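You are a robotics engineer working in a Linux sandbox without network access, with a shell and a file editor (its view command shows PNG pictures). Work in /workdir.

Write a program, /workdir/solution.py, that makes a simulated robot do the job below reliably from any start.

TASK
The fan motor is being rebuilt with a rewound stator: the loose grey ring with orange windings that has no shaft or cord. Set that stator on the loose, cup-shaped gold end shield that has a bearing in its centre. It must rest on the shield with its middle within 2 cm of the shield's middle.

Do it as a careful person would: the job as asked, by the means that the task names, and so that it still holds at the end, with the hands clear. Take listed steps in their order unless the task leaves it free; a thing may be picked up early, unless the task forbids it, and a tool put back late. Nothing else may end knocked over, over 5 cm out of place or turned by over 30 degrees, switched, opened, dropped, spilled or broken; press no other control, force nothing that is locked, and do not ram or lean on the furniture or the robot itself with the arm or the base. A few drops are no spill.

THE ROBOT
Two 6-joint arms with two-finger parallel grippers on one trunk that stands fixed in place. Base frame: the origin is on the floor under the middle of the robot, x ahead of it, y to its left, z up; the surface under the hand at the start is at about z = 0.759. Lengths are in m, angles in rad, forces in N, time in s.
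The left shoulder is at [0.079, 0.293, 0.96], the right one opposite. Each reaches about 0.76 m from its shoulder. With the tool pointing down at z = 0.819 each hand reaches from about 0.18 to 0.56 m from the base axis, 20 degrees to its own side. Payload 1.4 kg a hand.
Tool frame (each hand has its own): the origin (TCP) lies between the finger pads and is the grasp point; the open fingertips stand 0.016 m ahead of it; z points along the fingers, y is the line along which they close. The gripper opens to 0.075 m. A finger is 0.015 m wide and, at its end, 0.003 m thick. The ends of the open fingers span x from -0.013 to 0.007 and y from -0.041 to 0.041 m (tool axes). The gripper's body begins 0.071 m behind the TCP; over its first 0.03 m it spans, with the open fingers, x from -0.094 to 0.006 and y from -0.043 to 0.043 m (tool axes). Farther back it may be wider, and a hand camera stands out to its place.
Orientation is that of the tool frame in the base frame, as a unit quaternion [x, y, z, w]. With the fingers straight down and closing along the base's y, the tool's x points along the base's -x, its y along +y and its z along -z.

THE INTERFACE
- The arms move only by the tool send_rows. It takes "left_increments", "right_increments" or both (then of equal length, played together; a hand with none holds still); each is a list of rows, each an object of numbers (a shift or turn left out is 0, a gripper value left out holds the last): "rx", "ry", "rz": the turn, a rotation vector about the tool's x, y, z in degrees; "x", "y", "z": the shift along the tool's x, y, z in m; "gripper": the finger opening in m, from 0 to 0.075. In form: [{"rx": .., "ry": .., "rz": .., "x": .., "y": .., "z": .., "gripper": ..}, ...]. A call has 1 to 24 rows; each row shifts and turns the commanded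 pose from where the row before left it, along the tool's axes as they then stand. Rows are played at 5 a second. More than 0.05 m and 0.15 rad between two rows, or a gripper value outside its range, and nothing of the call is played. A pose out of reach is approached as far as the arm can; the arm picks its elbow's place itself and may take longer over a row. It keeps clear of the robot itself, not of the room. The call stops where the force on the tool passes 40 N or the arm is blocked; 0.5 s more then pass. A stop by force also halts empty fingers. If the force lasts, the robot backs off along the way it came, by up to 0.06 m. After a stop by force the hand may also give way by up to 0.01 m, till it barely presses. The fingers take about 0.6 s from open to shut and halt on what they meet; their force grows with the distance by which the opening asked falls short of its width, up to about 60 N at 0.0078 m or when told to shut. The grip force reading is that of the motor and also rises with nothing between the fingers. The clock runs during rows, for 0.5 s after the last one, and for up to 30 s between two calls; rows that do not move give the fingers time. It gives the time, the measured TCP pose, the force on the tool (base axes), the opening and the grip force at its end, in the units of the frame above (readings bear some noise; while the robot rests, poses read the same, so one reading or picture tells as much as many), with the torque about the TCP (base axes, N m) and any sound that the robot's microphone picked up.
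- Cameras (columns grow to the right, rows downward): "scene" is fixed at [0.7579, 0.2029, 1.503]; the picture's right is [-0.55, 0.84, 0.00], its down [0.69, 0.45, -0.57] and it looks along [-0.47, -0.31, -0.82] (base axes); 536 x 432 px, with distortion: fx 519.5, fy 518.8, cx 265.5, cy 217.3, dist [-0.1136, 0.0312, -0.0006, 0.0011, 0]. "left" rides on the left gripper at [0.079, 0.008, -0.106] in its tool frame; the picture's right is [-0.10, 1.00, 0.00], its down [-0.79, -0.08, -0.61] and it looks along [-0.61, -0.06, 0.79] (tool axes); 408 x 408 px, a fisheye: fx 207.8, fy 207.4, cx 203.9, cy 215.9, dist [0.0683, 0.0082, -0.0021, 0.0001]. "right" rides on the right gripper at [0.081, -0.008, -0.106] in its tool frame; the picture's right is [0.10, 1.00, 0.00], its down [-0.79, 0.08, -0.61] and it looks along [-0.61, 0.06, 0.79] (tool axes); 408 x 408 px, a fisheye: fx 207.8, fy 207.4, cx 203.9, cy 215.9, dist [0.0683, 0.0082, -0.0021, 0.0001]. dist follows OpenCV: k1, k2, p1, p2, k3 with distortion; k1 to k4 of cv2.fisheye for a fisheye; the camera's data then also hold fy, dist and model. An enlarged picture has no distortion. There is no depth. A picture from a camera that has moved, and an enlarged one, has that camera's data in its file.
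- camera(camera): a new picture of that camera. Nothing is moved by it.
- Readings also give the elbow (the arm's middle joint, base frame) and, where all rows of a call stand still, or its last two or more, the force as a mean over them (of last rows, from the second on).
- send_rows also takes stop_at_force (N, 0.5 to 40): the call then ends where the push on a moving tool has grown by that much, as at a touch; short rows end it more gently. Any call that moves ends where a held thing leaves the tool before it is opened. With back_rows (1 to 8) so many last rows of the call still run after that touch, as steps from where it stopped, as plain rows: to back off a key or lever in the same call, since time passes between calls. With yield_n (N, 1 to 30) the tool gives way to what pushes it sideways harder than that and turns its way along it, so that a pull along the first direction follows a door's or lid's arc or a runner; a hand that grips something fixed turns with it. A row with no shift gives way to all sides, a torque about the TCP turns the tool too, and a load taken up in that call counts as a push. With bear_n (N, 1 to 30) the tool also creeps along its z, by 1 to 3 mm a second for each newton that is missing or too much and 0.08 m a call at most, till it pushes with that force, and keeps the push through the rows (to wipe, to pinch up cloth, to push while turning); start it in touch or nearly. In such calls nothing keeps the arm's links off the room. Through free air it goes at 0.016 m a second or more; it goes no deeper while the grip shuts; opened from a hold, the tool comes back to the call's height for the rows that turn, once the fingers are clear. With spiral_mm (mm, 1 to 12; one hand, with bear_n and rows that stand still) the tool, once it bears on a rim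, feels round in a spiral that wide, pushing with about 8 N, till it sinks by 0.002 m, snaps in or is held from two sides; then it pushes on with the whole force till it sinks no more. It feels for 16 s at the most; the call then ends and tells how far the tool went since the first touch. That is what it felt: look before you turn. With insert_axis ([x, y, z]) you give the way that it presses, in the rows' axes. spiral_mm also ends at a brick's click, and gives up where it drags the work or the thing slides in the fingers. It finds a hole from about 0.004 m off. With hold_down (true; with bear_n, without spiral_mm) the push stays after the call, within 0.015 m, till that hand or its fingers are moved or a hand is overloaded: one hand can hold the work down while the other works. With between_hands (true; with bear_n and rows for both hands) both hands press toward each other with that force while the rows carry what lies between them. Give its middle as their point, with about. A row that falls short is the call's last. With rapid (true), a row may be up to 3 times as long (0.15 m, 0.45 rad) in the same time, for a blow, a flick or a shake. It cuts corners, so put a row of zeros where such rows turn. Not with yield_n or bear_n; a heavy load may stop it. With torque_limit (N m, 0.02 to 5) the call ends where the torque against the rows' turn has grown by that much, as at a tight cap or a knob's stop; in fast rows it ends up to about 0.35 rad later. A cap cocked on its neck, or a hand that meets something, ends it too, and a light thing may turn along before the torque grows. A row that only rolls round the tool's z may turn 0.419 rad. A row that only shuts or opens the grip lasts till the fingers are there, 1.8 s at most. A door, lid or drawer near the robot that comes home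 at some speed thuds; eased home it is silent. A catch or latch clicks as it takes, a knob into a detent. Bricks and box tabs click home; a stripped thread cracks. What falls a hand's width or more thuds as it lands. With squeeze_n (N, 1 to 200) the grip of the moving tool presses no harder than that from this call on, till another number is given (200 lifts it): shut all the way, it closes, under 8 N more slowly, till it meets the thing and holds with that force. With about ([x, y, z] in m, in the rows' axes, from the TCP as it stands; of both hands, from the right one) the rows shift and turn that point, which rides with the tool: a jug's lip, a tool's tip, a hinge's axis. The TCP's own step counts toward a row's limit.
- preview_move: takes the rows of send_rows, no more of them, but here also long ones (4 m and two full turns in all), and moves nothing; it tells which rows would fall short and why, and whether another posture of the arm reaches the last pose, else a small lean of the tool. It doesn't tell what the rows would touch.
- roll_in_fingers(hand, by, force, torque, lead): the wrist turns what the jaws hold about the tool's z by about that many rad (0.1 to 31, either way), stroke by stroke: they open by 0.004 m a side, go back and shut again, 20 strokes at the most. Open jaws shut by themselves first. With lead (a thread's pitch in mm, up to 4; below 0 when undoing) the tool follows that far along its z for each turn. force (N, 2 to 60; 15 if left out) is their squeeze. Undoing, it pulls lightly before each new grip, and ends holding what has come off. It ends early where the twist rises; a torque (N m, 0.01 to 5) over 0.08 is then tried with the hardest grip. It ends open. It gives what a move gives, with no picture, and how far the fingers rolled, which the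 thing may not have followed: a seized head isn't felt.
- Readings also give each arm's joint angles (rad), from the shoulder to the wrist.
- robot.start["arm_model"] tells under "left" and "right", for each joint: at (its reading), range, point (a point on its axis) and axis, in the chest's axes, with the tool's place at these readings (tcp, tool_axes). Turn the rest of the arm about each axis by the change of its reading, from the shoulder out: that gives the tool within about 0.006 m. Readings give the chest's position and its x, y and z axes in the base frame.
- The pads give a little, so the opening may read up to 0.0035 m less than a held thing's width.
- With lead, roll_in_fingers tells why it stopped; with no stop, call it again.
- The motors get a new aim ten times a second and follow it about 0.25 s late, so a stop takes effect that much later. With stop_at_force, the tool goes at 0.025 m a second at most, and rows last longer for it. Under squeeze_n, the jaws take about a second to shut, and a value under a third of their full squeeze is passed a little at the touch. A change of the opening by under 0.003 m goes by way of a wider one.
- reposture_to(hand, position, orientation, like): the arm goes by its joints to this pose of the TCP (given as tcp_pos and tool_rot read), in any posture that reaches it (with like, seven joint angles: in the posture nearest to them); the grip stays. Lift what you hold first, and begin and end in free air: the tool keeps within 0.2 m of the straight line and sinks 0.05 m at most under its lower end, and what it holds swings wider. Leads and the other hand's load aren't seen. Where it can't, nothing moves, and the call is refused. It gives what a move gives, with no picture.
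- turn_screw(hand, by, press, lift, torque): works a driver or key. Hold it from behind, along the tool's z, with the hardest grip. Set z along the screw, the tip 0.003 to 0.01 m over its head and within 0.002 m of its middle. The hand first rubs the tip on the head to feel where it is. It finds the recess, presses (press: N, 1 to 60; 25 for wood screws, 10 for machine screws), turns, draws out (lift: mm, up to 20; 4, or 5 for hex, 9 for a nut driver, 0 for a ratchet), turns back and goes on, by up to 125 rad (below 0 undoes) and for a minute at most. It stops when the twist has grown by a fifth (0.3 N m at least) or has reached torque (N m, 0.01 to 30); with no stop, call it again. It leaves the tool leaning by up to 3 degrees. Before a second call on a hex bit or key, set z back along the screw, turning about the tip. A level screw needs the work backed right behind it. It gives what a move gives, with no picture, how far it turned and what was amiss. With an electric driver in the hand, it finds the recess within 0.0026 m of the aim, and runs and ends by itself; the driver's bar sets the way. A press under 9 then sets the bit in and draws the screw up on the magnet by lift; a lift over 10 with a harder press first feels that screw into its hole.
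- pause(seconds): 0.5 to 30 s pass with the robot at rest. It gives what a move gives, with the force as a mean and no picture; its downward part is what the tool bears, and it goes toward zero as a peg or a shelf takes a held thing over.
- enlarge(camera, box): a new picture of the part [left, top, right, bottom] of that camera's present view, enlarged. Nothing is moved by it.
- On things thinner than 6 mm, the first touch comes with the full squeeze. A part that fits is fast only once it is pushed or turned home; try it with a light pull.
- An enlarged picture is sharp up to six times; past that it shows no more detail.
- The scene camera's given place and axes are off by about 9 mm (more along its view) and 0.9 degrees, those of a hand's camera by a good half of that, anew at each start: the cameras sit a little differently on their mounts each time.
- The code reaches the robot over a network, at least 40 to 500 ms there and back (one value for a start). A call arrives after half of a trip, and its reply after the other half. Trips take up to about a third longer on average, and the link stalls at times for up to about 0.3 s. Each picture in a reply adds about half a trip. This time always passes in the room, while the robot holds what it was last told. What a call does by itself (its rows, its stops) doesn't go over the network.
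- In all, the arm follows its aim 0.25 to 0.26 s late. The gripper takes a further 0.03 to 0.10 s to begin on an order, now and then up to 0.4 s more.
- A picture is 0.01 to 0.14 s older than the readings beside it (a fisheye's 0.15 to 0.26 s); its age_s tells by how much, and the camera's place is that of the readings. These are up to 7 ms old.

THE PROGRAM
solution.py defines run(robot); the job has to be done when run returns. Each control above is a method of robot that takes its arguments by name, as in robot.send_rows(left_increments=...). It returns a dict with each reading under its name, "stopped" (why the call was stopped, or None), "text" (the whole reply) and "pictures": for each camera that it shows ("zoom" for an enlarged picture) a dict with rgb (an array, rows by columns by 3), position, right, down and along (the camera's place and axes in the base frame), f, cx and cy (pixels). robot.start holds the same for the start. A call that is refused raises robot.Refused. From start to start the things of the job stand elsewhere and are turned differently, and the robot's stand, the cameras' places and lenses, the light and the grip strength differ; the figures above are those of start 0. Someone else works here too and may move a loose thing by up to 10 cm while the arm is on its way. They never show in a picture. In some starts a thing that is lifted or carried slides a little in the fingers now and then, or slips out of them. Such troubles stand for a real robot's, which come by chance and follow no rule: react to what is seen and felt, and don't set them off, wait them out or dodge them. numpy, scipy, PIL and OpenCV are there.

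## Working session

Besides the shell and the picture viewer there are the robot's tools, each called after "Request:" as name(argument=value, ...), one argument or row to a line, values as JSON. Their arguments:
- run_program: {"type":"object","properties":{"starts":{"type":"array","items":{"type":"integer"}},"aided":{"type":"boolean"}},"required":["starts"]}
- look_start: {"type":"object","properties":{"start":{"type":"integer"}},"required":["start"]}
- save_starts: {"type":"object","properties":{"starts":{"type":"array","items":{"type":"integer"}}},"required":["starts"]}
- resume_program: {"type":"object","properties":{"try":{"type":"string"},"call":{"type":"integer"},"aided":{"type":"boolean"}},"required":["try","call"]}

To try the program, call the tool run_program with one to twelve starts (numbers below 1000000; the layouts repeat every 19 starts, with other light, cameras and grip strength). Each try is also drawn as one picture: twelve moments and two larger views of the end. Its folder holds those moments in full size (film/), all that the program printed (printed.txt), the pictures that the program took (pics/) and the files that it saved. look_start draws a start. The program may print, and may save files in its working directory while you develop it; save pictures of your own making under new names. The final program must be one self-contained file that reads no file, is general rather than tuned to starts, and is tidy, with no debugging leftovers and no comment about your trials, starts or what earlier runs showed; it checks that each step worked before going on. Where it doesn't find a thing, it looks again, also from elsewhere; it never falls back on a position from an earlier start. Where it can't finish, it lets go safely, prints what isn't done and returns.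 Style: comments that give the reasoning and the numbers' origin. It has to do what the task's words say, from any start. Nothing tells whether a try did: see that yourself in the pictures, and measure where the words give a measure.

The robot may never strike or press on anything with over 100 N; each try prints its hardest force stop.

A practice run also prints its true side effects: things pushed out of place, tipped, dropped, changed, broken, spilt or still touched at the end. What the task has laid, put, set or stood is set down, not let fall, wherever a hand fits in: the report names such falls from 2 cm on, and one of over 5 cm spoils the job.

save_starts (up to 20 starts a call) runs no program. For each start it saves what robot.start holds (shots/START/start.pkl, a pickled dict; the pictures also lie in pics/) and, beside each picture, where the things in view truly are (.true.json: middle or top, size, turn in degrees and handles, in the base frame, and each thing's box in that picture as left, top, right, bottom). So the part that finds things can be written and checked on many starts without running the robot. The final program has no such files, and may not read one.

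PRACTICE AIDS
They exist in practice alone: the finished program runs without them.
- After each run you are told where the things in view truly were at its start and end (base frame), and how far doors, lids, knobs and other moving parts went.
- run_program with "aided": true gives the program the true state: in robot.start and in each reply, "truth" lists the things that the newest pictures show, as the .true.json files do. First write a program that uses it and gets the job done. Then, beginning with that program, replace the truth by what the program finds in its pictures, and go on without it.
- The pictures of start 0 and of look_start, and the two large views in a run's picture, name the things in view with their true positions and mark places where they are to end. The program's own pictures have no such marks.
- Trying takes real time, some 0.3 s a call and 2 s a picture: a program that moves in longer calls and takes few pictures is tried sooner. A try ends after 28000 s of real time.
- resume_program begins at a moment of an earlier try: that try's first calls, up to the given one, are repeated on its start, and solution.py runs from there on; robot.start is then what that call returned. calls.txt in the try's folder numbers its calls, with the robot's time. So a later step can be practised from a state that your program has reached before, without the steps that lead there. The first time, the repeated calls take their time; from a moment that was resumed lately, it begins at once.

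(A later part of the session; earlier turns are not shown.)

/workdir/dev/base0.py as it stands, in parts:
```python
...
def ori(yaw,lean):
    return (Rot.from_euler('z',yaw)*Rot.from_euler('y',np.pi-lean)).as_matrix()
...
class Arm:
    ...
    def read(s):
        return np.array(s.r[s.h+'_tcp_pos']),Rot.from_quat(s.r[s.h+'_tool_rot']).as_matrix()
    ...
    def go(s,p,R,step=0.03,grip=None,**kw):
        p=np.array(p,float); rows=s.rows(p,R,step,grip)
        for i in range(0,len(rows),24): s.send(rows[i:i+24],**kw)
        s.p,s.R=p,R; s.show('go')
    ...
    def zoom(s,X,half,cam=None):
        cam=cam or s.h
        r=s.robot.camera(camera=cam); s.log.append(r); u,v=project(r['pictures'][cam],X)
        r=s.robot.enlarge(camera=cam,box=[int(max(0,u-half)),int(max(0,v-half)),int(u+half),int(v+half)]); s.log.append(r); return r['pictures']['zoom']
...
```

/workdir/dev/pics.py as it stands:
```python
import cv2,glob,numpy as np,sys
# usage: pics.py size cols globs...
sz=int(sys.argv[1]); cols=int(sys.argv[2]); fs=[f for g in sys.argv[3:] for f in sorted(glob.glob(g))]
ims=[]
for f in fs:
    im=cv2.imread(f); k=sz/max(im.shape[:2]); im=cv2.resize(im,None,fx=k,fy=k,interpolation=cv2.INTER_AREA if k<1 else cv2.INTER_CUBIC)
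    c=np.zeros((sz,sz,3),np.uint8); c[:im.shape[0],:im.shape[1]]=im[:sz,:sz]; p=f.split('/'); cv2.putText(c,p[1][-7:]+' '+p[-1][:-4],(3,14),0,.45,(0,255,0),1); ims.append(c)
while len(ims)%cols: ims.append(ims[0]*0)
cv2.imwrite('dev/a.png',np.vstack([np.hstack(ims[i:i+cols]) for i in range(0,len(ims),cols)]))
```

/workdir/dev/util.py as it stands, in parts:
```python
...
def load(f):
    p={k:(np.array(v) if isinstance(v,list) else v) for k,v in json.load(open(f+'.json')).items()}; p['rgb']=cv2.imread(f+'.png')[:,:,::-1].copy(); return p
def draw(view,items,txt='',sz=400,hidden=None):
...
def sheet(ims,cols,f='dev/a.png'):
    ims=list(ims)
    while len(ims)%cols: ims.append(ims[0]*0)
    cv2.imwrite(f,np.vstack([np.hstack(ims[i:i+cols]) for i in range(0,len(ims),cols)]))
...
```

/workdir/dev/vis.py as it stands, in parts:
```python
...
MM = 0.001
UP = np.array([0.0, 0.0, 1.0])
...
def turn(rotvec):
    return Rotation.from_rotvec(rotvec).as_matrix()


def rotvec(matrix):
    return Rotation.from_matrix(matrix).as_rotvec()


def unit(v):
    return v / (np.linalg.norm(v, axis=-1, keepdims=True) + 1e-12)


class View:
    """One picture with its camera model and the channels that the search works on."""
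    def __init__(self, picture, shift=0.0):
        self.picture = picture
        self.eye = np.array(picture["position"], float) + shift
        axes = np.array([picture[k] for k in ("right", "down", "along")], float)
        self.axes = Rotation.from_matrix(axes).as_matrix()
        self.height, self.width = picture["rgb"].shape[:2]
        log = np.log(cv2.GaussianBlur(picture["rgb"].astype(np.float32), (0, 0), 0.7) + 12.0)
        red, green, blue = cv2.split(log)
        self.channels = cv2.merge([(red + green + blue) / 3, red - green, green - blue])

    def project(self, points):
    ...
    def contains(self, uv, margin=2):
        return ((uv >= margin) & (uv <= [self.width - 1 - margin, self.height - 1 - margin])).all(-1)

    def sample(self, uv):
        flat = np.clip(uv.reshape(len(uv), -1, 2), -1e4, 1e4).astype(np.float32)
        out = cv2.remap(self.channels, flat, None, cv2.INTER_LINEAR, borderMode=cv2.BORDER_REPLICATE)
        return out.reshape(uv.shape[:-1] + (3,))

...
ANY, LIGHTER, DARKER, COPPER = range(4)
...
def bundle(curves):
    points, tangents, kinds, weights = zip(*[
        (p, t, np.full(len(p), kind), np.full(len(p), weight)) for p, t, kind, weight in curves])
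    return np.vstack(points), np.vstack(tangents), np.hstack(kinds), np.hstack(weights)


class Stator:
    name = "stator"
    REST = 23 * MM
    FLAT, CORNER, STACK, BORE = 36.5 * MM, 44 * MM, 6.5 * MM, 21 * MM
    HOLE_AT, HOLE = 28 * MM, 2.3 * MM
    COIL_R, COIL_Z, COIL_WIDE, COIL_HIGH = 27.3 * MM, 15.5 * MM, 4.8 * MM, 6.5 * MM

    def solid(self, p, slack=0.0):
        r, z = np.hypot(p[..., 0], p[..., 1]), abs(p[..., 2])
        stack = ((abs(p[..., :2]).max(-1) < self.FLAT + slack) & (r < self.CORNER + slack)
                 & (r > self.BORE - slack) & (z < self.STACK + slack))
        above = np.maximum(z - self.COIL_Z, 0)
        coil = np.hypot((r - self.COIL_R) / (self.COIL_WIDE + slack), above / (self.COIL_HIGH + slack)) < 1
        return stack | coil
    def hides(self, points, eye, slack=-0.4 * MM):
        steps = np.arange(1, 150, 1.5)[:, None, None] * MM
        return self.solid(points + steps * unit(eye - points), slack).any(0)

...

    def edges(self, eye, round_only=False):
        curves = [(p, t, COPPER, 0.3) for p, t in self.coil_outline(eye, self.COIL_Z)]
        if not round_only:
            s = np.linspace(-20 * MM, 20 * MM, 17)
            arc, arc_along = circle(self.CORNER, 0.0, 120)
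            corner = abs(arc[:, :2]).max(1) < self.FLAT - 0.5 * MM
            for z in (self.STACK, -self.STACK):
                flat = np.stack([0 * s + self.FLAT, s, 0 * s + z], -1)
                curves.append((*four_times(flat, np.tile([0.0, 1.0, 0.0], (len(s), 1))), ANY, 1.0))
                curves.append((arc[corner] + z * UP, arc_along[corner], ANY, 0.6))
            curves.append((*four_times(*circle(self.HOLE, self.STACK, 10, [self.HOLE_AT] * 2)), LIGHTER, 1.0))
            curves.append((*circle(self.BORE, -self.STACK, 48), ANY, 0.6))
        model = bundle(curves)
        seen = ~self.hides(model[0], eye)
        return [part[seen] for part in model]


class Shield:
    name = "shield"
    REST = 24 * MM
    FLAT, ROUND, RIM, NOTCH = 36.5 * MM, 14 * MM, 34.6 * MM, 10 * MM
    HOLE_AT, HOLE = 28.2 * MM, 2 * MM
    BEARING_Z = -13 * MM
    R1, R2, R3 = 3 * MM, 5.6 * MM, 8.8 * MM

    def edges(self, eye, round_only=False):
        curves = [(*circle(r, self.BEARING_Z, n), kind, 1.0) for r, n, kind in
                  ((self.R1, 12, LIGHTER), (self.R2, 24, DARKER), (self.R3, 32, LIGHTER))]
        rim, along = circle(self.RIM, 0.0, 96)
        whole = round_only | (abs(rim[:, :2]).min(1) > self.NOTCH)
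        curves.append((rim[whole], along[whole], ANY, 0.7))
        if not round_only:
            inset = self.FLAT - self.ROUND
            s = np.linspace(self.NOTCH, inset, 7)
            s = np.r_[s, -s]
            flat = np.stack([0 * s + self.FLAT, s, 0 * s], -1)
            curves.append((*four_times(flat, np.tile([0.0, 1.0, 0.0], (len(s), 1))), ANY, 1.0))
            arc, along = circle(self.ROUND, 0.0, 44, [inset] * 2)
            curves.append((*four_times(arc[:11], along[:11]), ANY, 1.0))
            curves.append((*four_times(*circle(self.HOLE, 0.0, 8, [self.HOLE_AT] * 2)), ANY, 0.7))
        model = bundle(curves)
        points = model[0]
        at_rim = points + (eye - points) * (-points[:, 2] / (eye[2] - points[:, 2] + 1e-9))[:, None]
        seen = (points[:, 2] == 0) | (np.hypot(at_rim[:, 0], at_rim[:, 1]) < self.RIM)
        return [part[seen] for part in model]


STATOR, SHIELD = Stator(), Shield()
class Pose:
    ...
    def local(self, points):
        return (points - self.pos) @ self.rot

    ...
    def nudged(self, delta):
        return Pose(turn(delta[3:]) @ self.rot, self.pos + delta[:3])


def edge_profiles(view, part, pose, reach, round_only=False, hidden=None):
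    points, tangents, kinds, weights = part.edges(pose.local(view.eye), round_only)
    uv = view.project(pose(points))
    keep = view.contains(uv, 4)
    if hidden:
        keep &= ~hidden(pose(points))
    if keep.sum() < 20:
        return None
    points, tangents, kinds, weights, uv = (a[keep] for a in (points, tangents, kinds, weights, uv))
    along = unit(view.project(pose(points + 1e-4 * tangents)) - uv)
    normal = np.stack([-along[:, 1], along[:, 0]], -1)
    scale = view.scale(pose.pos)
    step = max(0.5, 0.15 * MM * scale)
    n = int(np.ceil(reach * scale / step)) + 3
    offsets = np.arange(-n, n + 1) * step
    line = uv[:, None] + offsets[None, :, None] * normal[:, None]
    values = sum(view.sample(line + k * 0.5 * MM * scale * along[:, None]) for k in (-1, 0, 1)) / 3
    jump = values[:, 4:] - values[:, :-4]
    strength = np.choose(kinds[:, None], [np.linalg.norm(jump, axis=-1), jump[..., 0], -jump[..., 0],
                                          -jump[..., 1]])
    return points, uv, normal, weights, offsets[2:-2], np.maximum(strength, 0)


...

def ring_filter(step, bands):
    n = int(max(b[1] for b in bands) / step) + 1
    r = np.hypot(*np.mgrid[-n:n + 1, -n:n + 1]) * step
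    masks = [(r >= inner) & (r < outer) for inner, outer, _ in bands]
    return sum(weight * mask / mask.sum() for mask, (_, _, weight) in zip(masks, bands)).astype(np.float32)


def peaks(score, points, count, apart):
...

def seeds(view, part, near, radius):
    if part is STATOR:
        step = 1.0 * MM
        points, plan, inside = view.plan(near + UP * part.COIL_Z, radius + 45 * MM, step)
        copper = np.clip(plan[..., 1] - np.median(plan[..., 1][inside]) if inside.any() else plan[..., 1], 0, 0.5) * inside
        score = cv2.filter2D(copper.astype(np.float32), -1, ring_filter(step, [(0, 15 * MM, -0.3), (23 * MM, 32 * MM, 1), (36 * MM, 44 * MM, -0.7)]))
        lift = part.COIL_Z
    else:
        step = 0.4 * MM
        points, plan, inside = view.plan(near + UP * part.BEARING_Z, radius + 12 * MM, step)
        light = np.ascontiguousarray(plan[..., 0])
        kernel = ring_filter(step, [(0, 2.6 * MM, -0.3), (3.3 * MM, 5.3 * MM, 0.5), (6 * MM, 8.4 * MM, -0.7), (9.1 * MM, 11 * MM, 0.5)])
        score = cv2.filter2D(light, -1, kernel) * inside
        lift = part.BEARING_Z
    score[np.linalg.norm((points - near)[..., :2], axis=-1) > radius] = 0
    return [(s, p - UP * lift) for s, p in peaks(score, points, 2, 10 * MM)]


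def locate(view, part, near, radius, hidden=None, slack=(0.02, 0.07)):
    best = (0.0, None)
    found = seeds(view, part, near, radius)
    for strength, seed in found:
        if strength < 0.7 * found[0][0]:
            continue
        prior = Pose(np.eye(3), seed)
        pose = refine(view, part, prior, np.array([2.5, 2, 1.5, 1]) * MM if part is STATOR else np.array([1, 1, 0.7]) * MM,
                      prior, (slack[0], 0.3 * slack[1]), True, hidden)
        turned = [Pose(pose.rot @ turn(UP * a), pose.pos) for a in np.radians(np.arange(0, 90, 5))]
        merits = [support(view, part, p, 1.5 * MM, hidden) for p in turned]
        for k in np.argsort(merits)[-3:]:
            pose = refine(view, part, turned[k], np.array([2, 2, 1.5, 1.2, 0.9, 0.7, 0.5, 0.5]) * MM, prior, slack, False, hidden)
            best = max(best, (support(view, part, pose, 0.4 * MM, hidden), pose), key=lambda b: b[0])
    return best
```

View /workdir/dev/a.png

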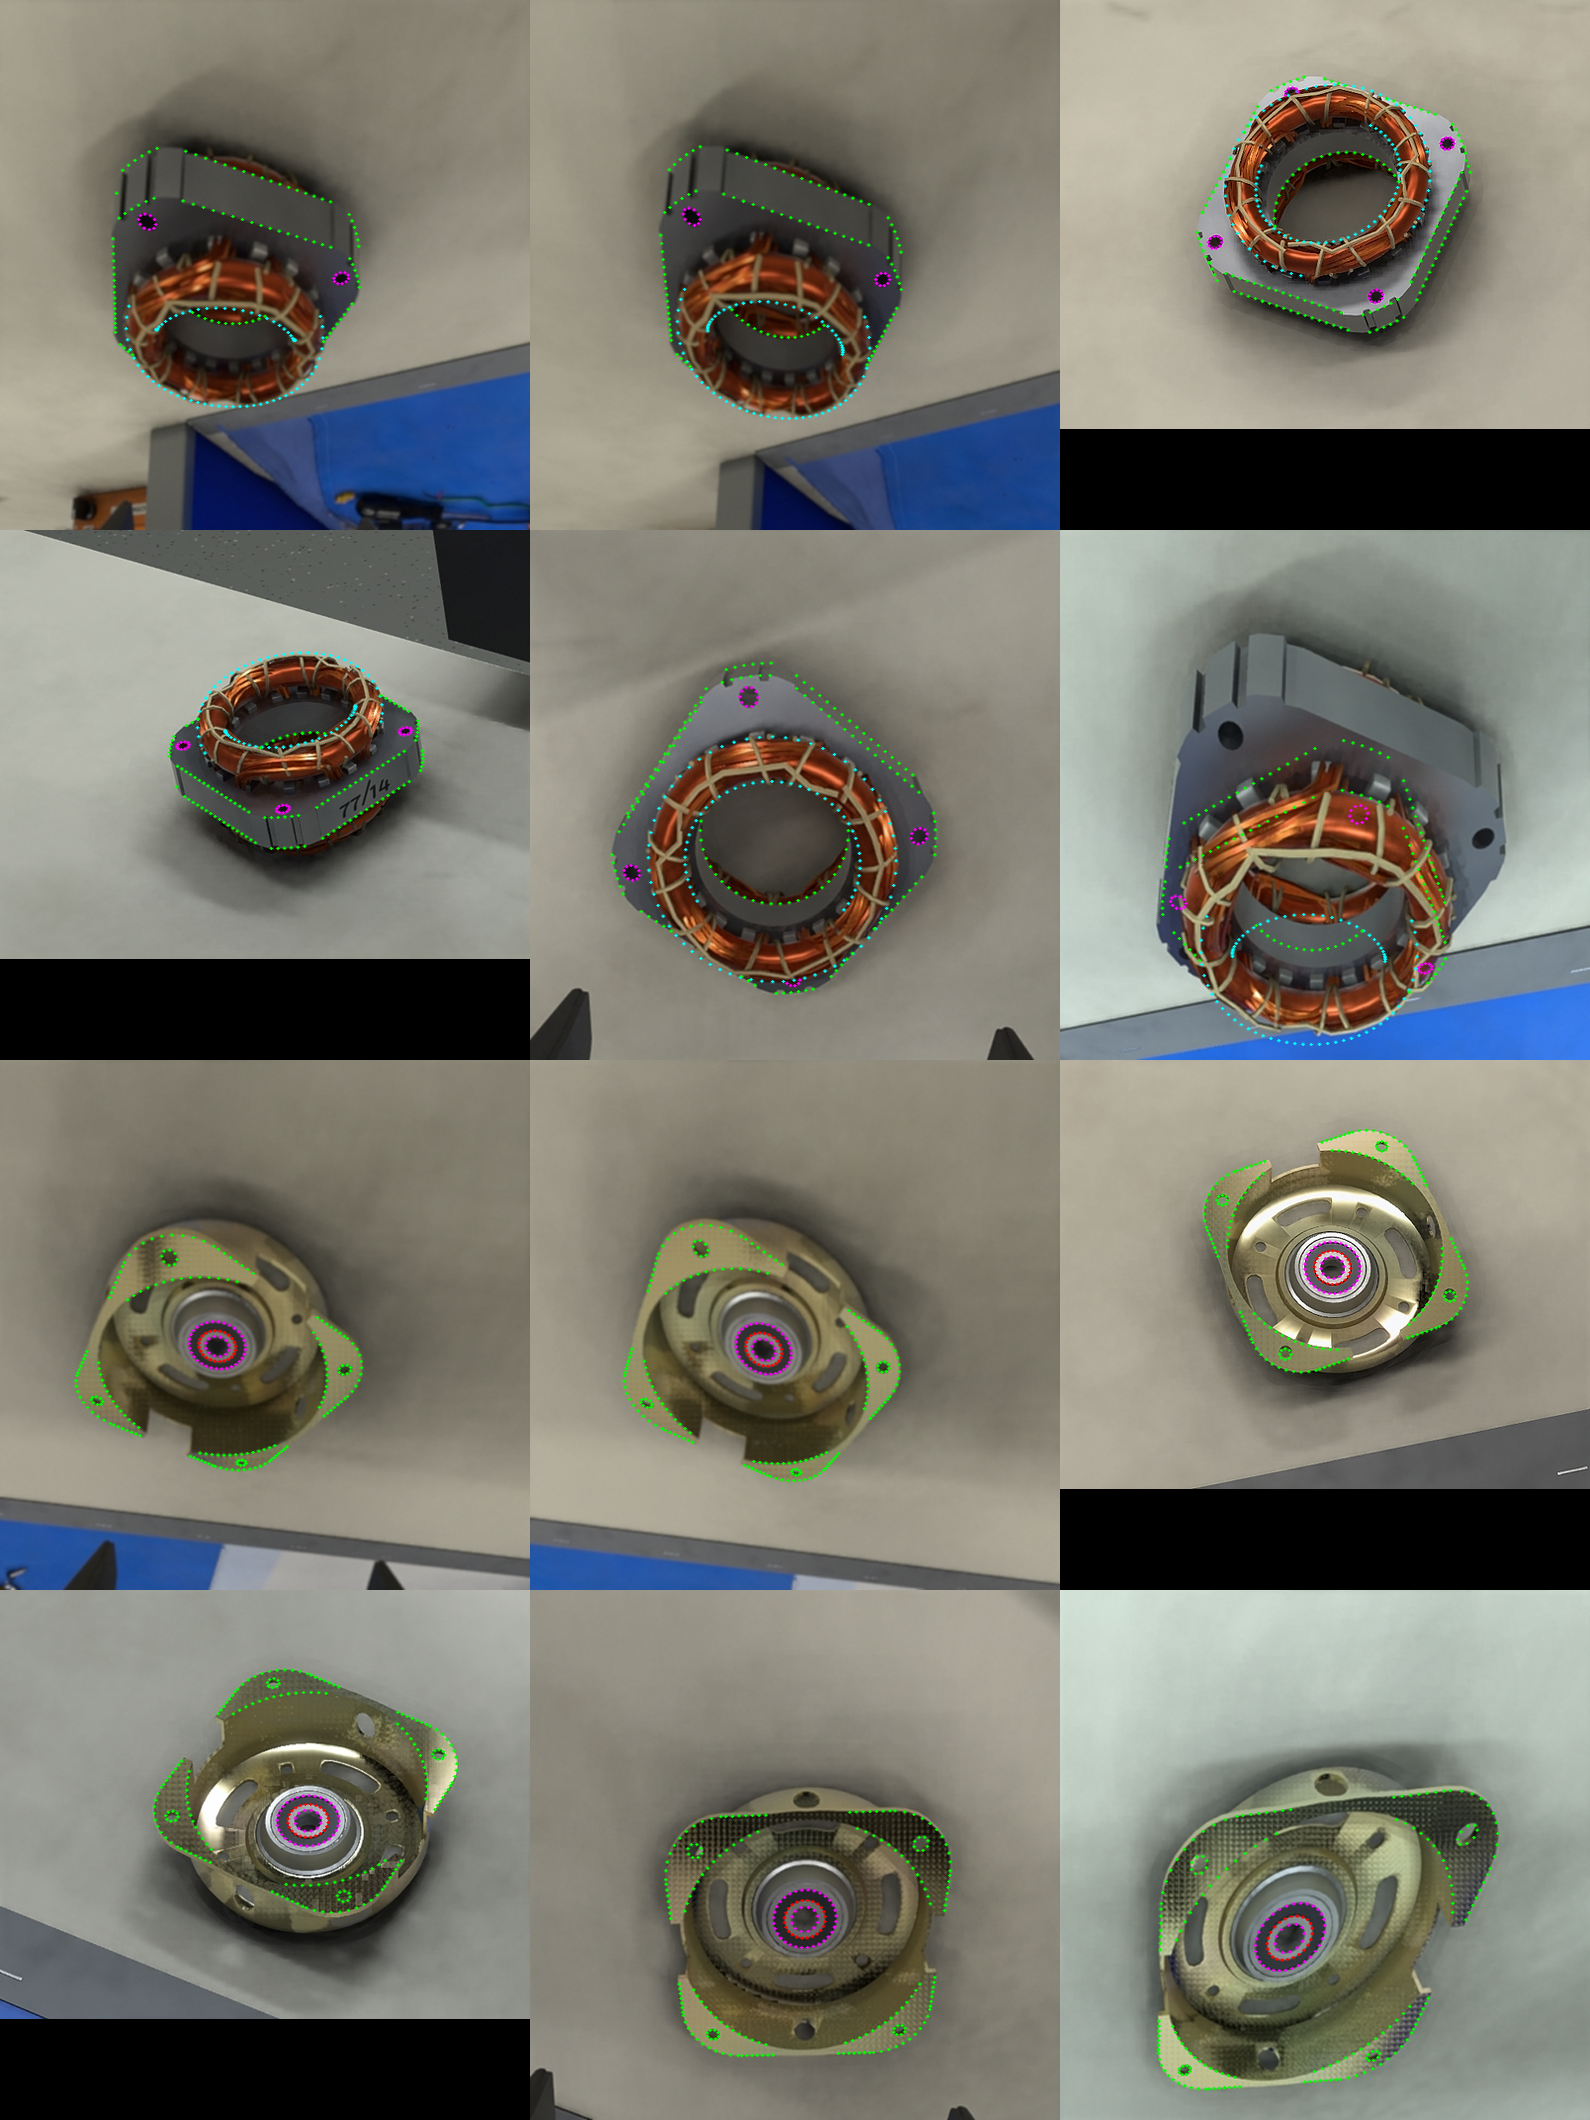

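```bash
cd /workdir; cat > dev/e3.py <<'E'
def run(robot):
    A=Arm(robot,'right'); L=Arm(robot,'left')
    A.zoom(A.p+A.R[:,2]*0.0,42,'scene')
    A.zoom(A.p+A.R[:,2]*0.01,85)
    A.zoom(A.p+A.R[:,2]*0.005+A.R[:,1]*0.0375,34)
    A.zoom(A.p+A.R[:,2]*0.005-A.R[:,1]*0.0375,34)
    A.go(A.p+[-0.05,0,0],ori(-0.7,0))
    A.zoom(A.p+A.R[:,2]*0.0,42,'scene')
    A.go(A.p,ori(0.8,0))
    A.zoom(A.p+A.R[:,2]*0.0,42,'scene')
E
cat dev/base0.py dev/e3.py > solution.py
```

```text
(no output)
```

Request:
run_program(
  starts=[5],
)

```text
start 5: the program ran to its end; ended at 6 s after 14 calls; force stops 0; side effects: none; picture: runs/006_start5/film.png
truly, at the start (base frame, m): rewound stator middle [0.272, -0.358, 0.782], turned 74.0 degrees; front end shield middle [0.282, -0.109, 0.771], turned -175.0 degrees; plain yoke clamp middle [0.568, -0.271, 0.763], turned 22.0 degrees; motor screw middle [0.569, -0.253, 0.763], turned 93.0 degrees; left front guard clip middle [0.648, 0.042, 0.838], turned to 90.0 degrees (shut 0.0, open 90.0); fibre spacer middle [0.67, -0.265, 0.761], turned -115.0 degrees
truly, at the end (base frame, m): rewound stator middle [0.272, -0.358, 0.782], turned 74.0 degrees; front end shield middle [0.282, -0.109, 0.771], turned -175.0 degrees; long self-tapping screw middle [0.529, -0.24, 0.763], turned -154.0 degrees; plain yoke clamp middle [0.568, -0.271, 0.763], turned 22.0 degrees; motor screw middle [0.569, -0.253, 0.763], turned 93.0 degrees; worn bearing middle [0.627, -0.058, 0.763], turned -90.0 degrees
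truly, parts that move: left front guard clip turns from 0 (shut) to 90 (open) degrees: 90 at the start, 90 to 90 on the way, 90 at the end
go t 2.4 cmd [ 0.2234 -0.3291  0.9611] err [ 2.6  0.3 -0.1] [-0.  -0.4  0.5] F [5.9, 0.0, 2.8] op 0.0748 0.0 None []
go t 5.8 cmd [ 0.2234 -0.3291  0.9611] err [ 3.  -0.6  0.7] [-0.1 -0.7 -0.7] F [2.1, -1.2, 1.9] op 0.0748 0.1 None []
```

```bash
cd /workdir; python3 dev/pics.py 520 3 'runs/006_start5/pics/*zoom.png'
```

```text
(no output)
```

View /workdir/dev/a.png

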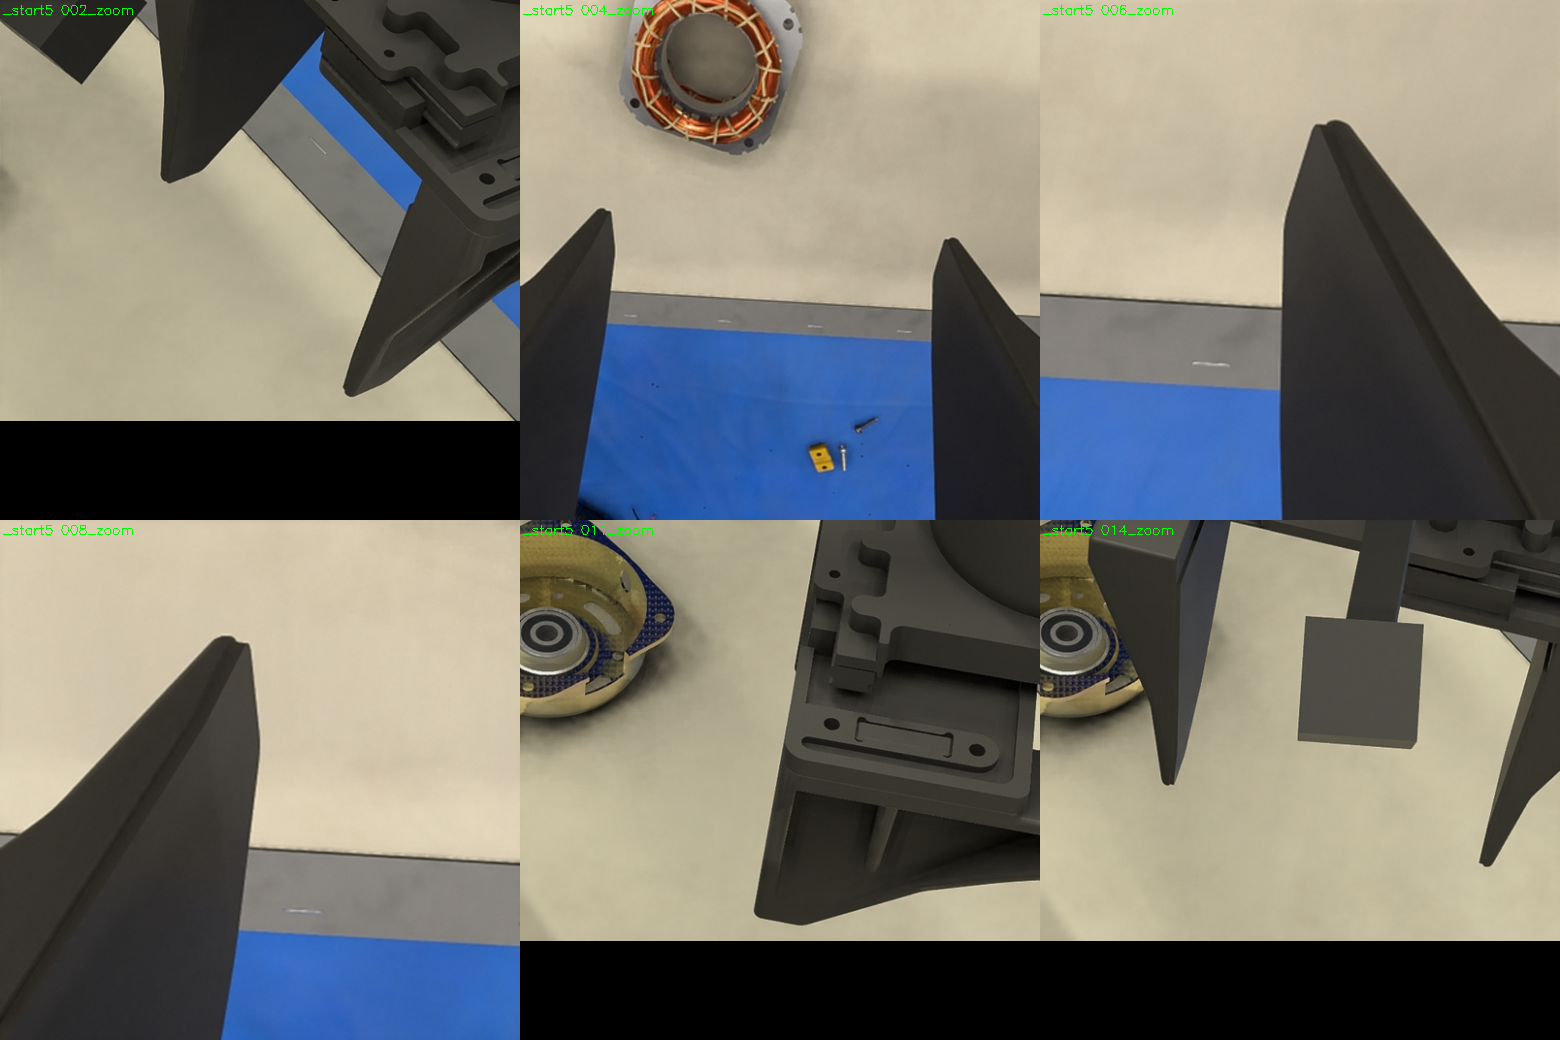

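```bash
cd /workdir; cat > dev/t3.py <<'E'
from util import *
from vis import *
from scipy.optimize import least_squares
k=408/520
R_=load('runs/006_start5/pics/006_zoom'); L_=load('runs/006_start5/pics/008_zoom')
s=pickle.load(open('shots/5/start.pkl','rb')); T=Pose(Rotation.from_quat(s['right_tool_rot']).as_matrix(),s['right_tcp_pos']); print(s['right_opening'])
obs={'A':((276,125),(248,124)),'B':((245,222),(259,225)),'O':((303,123),(218,118)),'K':((462,320),(52,293))}
def ray(p,uv):
    v=View(p); u=(np.array(uv)+.5)*k-.5; d=np.array([(u[0]-p['cx'])/p['f'],(u[1]-p['cy'])/p['f'],1])@v.axes
    return T.local(v.eye),unit(d@T.rot)
for n,(a,b) in obs.items():
    e,da=ray(R_,a); e,db=ray(L_,b)
    # mirrored pair: the same x and z
    print(n,e*1e3,'dir x/z',1e3*da[0]/da[2],1e3*db[0]/db[2],'y/z',1e3*da[1]/da[2],1e3*db[1]/db[2])
    if n in 'AB':
        z=0.075/(da[1]/da[2]-db[1]/db[2]); print('  ',(e+da/da[2]*z)*1e3,(e+db/db[2]*z)*1e3)
    if n=='A': zA=z; ey=e.copy(); ey[1]-=((e+da/da[2]*z)[1]+(e+db/db[2]*z)[1])/2
for p,uv,sg in ((R_,(241,519),1),(L_,(222,519),-1),(R_,(243,330),1),(L_,(252,330),-1),(R_,(485,519),1),(L_,(2,500),-1)):
    e,d=ray(p,uv); print(uv,(ey+d*(sg*0.0375-ey[1])/d[1])*1e3)
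for n in 'OK':
  for p,uv in zip((R_,L_),obs[n]):
    e,d=ray(p,uv); print(n,(ey+d*(0.005-ey[0])/d[0])*1e3)
E
python3 dev/t3.py
```

```text
0.0748
A [  79.    -7.7 -106. ] dir x/z -575.3357806001252 -578.0802288069239 y/z 391.65735910216927 -282.94327266536243
   [15.1 35.8  5.2] [ 14.8 -39.2   5.2]
B [  79.    -7.7 -106. ] dir x/z -669.384182793697 -670.8130136189603 y/z 391.6659838304614 -281.87528371654025
   [ 4.5 35.9  5.3] [  4.3 -39.1   5.3]
O [  79.    -7.7 -106. ] dir x/z -571.4289131948071 -575.0941672029633 y/z 412.35280975873275 -305.52547039667667
K [  79.    -7.7 -106. ] dir x/z -752.8873454570733 -756.5284877997883 y/z 607.1848356147627 -460.46157423094553
(241, 519) [-13.2  37.5 -15.3]
(222, 519) [-13.4 -37.5 -14.4]
(243, 330) [-2.1 37.5 -2.4]
(252, 330) [ -3.7 -37.5   0.1]
(485, 519) [ 18.7  37.5 -45.3]
(2, 500) [ 21.3 -37.5 -48.5]
O [ 5.  47.4 23.5]
O [  5.  -45.4  22.7]
K [ 5.  53.7 -7.7]
K [  5.  -51.1  -8.2]
```

Request:
save_starts(
  starts=[19,20,21,22,23,24,25,26,27,28,29,30,31,32,33,34,35,36,37],
)

```text
shots/19: start.pkl, pics/000_scene.true.json, pics/000_right.true.json, pics/000_left.true.json
shots/20: start.pkl, pics/000_scene.true.json, pics/000_right.true.json, pics/000_left.true.json
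shots/21: start.pkl, pics/000_scene.true.json, pics/000_right.true.json, pics/000_left.true.json
shots/22: start.pkl, pics/000_scene.true.json, pics/000_right.true.json, pics/000_left.true.json
shots/23: start.pkl, pics/000_scene.true.json, pics/000_right.true.json, pics/000_left.true.json
shots/24: start.pkl, pics/000_scene.true.json, pics/000_right.true.json, pics/000_left.true.json
shots/25: start.pkl, pics/000_scene.true.json, pics/000_right.true.json, pics/000_left.true.json
shots/26: start.pkl, pics/000_scene.true.json, pics/000_right.true.json, pics/000_left.true.json
shots/27: start.pkl, pics/000_scene.true.json, pics/000_right.true.json, pics/000_left.true.json
shots/28: start.pkl, pics/000_scene.true.json, pics/000_right.true.json, pics/000_left.true.json
shots/29: start.pkl, pics/000_scene.true.json, pics/000_right.true.json, pics/000_left.true.json
shots/30: start.pkl, pics/000_scene.true.json, pics/000_right.true.json, pics/000_left.true.json
shots/31: start.pkl, pics/000_scene.true.json, pics/000_right.true.json, pics/000_left.true.json
shots/32: start.pkl, pics/000_scene.true.json, pics/000_right.true.json, pics/000_left.true.json
shots/33: start.pkl, pics/000_scene.true.json, pics/000_right.true.json, pics/000_left.true.json
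shots/34: start.pkl, pics/000_scene.true.json, pics/000_right.true.json, pics/000_left.true.json
shots/35: start.pkl, pics/000_scene.true.json, pics/000_right.true.json, pics/000_left.true.json
shots/36: start.pkl, pics/000_scene.true.json, pics/000_right.true.json, pics/000_left.true.json
shots/37: start.pkl, pics/000_scene.true.json, pics/000_right.true.json, pics/000_left.true.json
```

```bash
cd /workdir; python3 - <<'E'
s=open('dev/vis.py').read()
s=s.replace('''        log = np.log(cv2.GaussianBlur(picture["rgb"].astype(np.float32), (0, 0), 0.7) + 12.0)
        red, green, blue = cv2.split(log)
        self.channels = cv2.merge([(red + green + blue) / 3, red - green, green - blue])
''','''        red, green, blue = cv2.split(picture["rgb"].astype(np.float32))
        self.channels = cv2.merge([(red + green + blue) / 3 + 12, red - green, green - blue])
        self.blurred = {}
''')
s=s.replace('''    def sample(self, uv):
        flat = np.clip(uv.reshape(len(uv), -1, 2), -1e4, 1e4).astype(np.float32)
        out = cv2.remap(self.channels, flat,''','''    def sample(self, uv, blur=0.7):
        if blur not in self.blurred:
            self.blurred[blur] = cv2.GaussianBlur(self.channels, (0, 0), blur)
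        flat = np.clip(uv.reshape(len(uv), -1, 2), -1e4, 1e4).astype(np.float32)
        out = cv2.remap(self.blurred[blur], flat,''')
s=s.replace("36.5 * MM, 44 * MM, 6.5 * MM, 21 * MM","36.5 * MM, 44 * MM, 7 * MM, 21.1 * MM").replace("27.3 * MM, 15.5 * MM, 4.8 * MM, 6.5 * MM","27.6 * MM, 16.3 * MM, 4.7 * MM, 6.7 * MM")
s=s.replace("36.5 * MM, 14 * MM, 34.6 * MM, 10 * MM","36 * MM, 16.4 * MM, 34.2 * MM, 10 * MM").replace("28.2 * MM, 2 * MM","27.8 * MM, 1.8 * MM").replace("-13 * MM","-15.8 * MM").replace("3 * MM, 5.6 * MM, 8.8 * MM","3.9 * MM, 5.8 * MM, 9 * MM")
s=s.replace("steps = np.arange(1, 150, 1.5)[:, None, None] * MM","steps = np.geomspace(1, 140, 40)[:, None, None] * MM")
a=s.index("def edge_profiles"); 
s=s[:a]+'''class Fingers:
    TIP_X, TIP_Z = 6 * MM, 16 * MM
    OUTLINE = np.array([[-22, 0, -13], [-10.6, 0, 0], [0, 0, 0], [0, 2.9, 0], [0, 7.75, -26.4]]) * MM

    def __init__(self, opening):
        self.opening = opening

    def edges(self, eye, round_only=False):
        curves = []
        for side in (1, -1):
            corners = (self.OUTLINE + [self.TIP_X, self.opening / 2, self.TIP_Z]) * [1, side, 1]
            for a, b, count in zip(corners, corners[1:], (8, 8, 5, 12)):
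                share = np.linspace(0.15, 0.85, count)[:, None]
                curves.append((a + share * (b - a), np.tile(unit(b - a), (count, 1)), ANY, 1.0))
        return bundle(curves)


def seen_edges(view, part, pose, hidden):
    points, tangents, kinds, weights = part.edges(pose.local(view.eye))
    uv = view.project(pose(points))
    keep = view.contains(uv, 4)
    if hidden:
        keep &= ~hidden(pose(points))
    along = unit(view.project(pose(points + 1e-4 * tangents)) - uv)
    normal = np.stack([-along[:, 1], along[:, 0]], -1)
    return [a[keep] for a in (points, uv, along, normal, kinds, weights)]


def edge_strength(jump, kinds):
    return np.maximum(np.choose(kinds[:, None], [np.linalg.norm(jump, axis=-1), jump[..., 0], -jump[..., 0],
                                                 -jump[..., 1]]), 0)


def match_edges(view, part, pose, spread, hidden):
    points, uv, along, normal, kinds, weights = seen_edges(view, part, pose, hidden)
    if len(points) < 20:
        return None
    scale = view.scale(pose.pos)
    spread = max(spread * scale, 0.7)
    step = max(0.5, 0.15 * MM * scale)
    n = int(np.ceil(2.5 * spread / step)) + 3
    offsets = np.arange(-n, n + 1) * step
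    line = uv[:, None] + offsets[None, :, None] * normal[:, None]
    values = sum(view.sample(line + k * 0.5 * MM * scale * along[:, None]) for k in (-1, 0, 1)) / 3
    strength = edge_strength(values[:, 4:] - values[:, :-4], kinds) / values[..., 0].mean(1, keepdims=True)
    middle, before, after = strength[:, 1:-1], strength[:, :-2], strength[:, 2:]
    peak = (middle >= before) & (middle > after)
    merit = peak * middle / (middle + 0.12) * np.exp(-0.5 * (offsets[3:-3] / spread) ** 2)
    rows, best = np.arange(len(merit)), merit.argmax(1)
    a, b, c = before[rows, best], middle[rows, best], after[rows, best]
    fraction = np.clip(0.5 * (a - c) / np.minimum(a - 2 * b + c, -1e-6), -0.5, 0.5)
    return points, uv, normal, weights, offsets[3:-3][best] + fraction * step, merit[rows, best], spread


def support(view, part, pose, hidden=None, spread=0.4 * MM):
    match = match_edges(view, part, pose, spread, hidden)
    return float(np.average(match[5], weights=match[3])) if match else 0.0


def refine(view, part, pose, spreads, slack, hidden=None, prior=None):
    prior = prior or pose
    pull = np.diag(np.repeat(slack, 3) ** -2.0)
    for spread in spreads:
        match = match_edges(view, part, pose, spread * MM, hidden)
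        if not match:
            break
        points, uv, normal, weights, miss, merit, spread = match
        jacobian = np.stack([((view.project(pose.nudged(1e-5 * d)(points)) - uv) * normal).sum(1) / 1e-5
                             for d in np.eye(6)], 1)
        astray = np.r_[pose.pos - prior.pos, rotvec(pose.rot @ prior.rot.T)]
        delta = np.zeros(6)
        for _ in range(4):
            w = weights * merit / (1 + (2 * (miss - jacobian @ delta) / spread) ** 2) / spread ** 2
            delta = np.linalg.solve(jacobian.T @ (w[:, None] * jacobian) + pull,
                                    jacobian.T @ (w * miss) - pull @ astray)
        pose = pose.nudged(delta)
    return pose


def scan(view, part, pose, across, depth, hidden=None, step=1.5 * MM):
    points, _, _, normal, kinds, weights = seen_edges(view, part, pose, hidden)
    if len(points) < 20:
        return 0.0, pose
    some = slice(None, None, 1 + len(points) // 150)
    points, normal, kinds, weights = points[some], normal[some], kinds[some], weights[some]
    ray = unit(pose.pos - view.eye)
    side = unit(np.cross(ray, view.axes[1]))
    sideways = np.arange(-round(across / step), round(across / step) + 1) * step
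    grid = np.stack(np.meshgrid(sideways, sideways, np.linspace(-depth, depth, 7)), -1).reshape(-1, 3)
    shifts = grid @ np.array([side, np.cross(ray, side), ray])
    uv = view.project(pose(points)[:, None] + shifts)
    reach = max(1.0, round(0.6 * step * view.scale(pose.pos), 1))
    ahead, behind = (view.sample(uv + k * reach * normal[:, None], 0.5 * reach) for k in (1, -1))
    strength = 2 * edge_strength(ahead - behind, kinds) / (ahead + behind)[..., 0]
    merit = np.average(strength / (strength + 0.2), axis=0, weights=weights)
    return merit.max(), Pose(pose.rot, pose.pos + shifts[merit.argmax()])


'''+s[s.index("def ring_filter"):s.index("def seeds")]+'''def seeds(view, part, near, radius):
    if part is STATOR:
        step, lift = 1.0 * MM, part.COIL_Z
        points, plan, inside = view.plan(near + UP * lift, radius + 45 * MM, step)
        redness = plan[..., 1] / plan[..., 0]
        image = np.clip(redness - np.median(redness), 0, 0.5) * inside
        bands = [(0, 12 * MM, -0.15), (22 * MM, 33 * MM, 1), (38 * MM, 45 * MM, -0.85)]
    else:
        step, lift = 0.4 * MM, part.BEARING_Z
        points, plan, inside = view.plan(near + UP * lift, radius + 12 * MM, step)
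        image = np.log(plan[..., 0])
        bands = [(0, 3.4 * MM, -0.3), (4.1 * MM, 5.6 * MM, 0.5), (6.2 * MM, 8.6 * MM, -0.7), (9.3 * MM, 11 * MM, 0.5)]
    score = cv2.filter2D(image.astype(np.float32), -1, ring_filter(step, bands)) * inside
    score[np.linalg.norm((points - near)[..., :2], axis=-1) > radius] = 0
    return [(s, p - UP * lift) for s, p in peaks(score, points, 2, 10 * MM)]


COARSE_TO_FINE = (2, 2, 1.5, 1.2, 0.9, 0.7, 0.5, 0.5)


def locate(view, part, near, radius, hidden=None):
    guesses = []
    found = seeds(view, part, near, radius)
    for strength, seed in found:
        if strength < 0.7 * found[0][0]:
            continue
        across = 6 * MM if part is STATOR else 1.5 * MM
        for yaw in np.radians(np.arange(0, 90, 5)):
            guesses.append(scan(view, part, Pose(turn(UP * yaw), seed), across, 18 * MM, hidden))
    guesses.sort(key=lambda g: -g[0])
    fits = [refine(view, part, pose, COARSE_TO_FINE, (0.02, 0.07), hidden) for _, pose in guesses[:4]]
    return max([(support(view, part, pose, hidden), pose) for pose in fits], key=lambda f: f[0], default=(0.0, None))


def fit_fingers(view, tool, opening):
    fingers = Fingers(opening)
    _, pose = scan(view, fingers, tool, 13 * MM, 18 * MM)
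    pose = refine(view, fingers, pose, COARSE_TO_FINE, (0.02, 0.002))
    return support(view, fingers, pose), pose
'''
s=s.replace('''        if not round_only:
''','''        if True:
''').replace("round_only | (abs","(abs").replace(", round_only=False","")
open('dev/vis.py','w').write(s)
E
cat > dev/t4.py <<'E'
from util import *
from vis import *
out=[];ims=[]
for i in range(38):
    s=pickle.load(open(f'shots/{i}/start.pkl','rb'))
    for h in ('right','left'):
        T=Pose(Rotation.from_quat(s[h+'_tool_rot']).as_matrix(),s[h+'_tcp_pos']); v=View(s['pictures'][h])
        sc,p=fit_fingers(v,T,s[h+'_opening']); d=T.local(p.pos)*1e3; out.append(np.r_[d,sc*100,T.local(v.eye)*1e3])
        if i<6: ims.append(draw(v,[(Fingers(s[h+'_opening']),p)],f'{i}{h} {sc:.2f} {d}',800)[300:500,200:600])
out=np.array(out); print(out[::2,:4].T); print(out[1::2,:4].T); print(out[::2].mean(0),out[1::2].mean(0),np.median(out,0),out[::2].std(0)); sheet(ims,4)
E
time python3 dev/t4.py
```

```text
[[  2.   -2.    2.4 -15.4  -1.6   9.3   1.5   5.9  -6.3   6.3   2.2  -2.3   4.3   1.   -0.6  -6.1  -3.6   0.4   0.1  -1.1  -4.7 -11.5  -7.3  11.1   1.4   2.7  -2.1  12.6  -2.   -6.2  -7.4   0.
   -2.1  -0.8   0.8   9.9   2.9  -0.4]
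 [ -0.7  -1.5  -2.6  -2.3  -5.1  -2.2   2.1   1.    2.8   0.4  -3.3   7.1  -1.8  -1.2  -2.4  -2.4   5.   -3.2  -3.6  -1.7  -4.5   0.4  -4.8  -5.5  -7.3  -2.2   1.4   1.5   3.8  -0.2   1.8   1.7
   -1.1   5.8   4.4   1.1   3.4  -0.1]
 [  7.    2.   -7.3   5.9  -0.5 -10.7  -3.2  -4.3   7.3  -6.4  -6.2  -0.4 -14.8  -8.7   7.4   2.6   5.5  -6.2   1.2   2.7   7.8   7.2   1.6  -5.  -15.4  -5.6   6.4  -8.   -0.8   1.9   0.5  -8.3
    0.5   7.8  -7.1  -0.4  -3.2   0.5]
 [ 75.7  78.7  68.1  42.5  80.9  84.5  80.2  77.6  79.7  76.1  57.3  64.6  77.7  59.9  58.3  74.8  48.   82.7  71.7  78.6  80.6  77.1  50.4  81.4  82.8  80.7  85.2  76.8  80.8  69.7  76.4  73.3
   49.3  67.2  75.6  64.5  81.7  76.1]]
[[  6.9  -3.3   2.8   3.7   4.2  -0.2   1.8  -3.1  -1.3  -0.1  -1.2   2.3  -3.7  -9.    2.9  -0.2  -1.7   3.5  -8.3   4.8  -5.    6.1   5.    5.8   1.8  -1.    2.1  -1.2  -0.5   1.2  -0.1  -3.6
   -4.6  -0.3   2.3  -8.1  -2.5   0.6]
 [ -4.8  -7.8  -6.5   1.3  -3.8  -4.1  -3.8   3.5  -0.3  -3.4   4.   -6.9   3.1  -0.2  -2.1   4.3  -6.6  -1.   -2.1  -1.1  -2.    5.5  -3.1  -1.8   2.2  -6.9   6.   -0.1   1.4  -4.6  -0.8  -0.1
    2.1   4.   -0.1  -5.7   2.6   3.8]
 [-10.3   6.    3.    4.4  -6.4  -0.2  -3.4   5.2   3.8  -3.6   3.    4.8   6.7   9.9  -9.5  -5.6  -2.7 -10.5  11.2   3.2   8.   -0.9  -1.   -1.5   1.2  -7.8   3.3  -4.1   3.7  -0.4   1.6   5.7
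   -2.4  -6.3  -5.7  -2.   -3.3  -0.5]
 [ 76.2  74.3  84.3  80.4  82.8  81.4  76.1  71.3  75.   74.5  76.2  75.1  80.4  80.1  77.9  77.9  81.9  82.5  74.1  84.6  81.3  74.2  75.3  80.2  81.1  75.6  83.7  80.4  78.   68.9  83.5  71.5
   77.5  83.7  81.1  83.9  78.3  80.5]]
[  -0.2   -0.4   -1.2   72.3   79.6   -7.6 -106.1] [  -0.    -1.    -0.1   78.6   79.5    7.8 -106.4] [  -0.1   -0.9   -0.4   77.7   79.6    0.3 -106.4] [ 5.7  3.3  6.3 11.   0.6  0.5  0.4]
real	0m5.495s
user	0m4.661s
sys	0m0.850s
```

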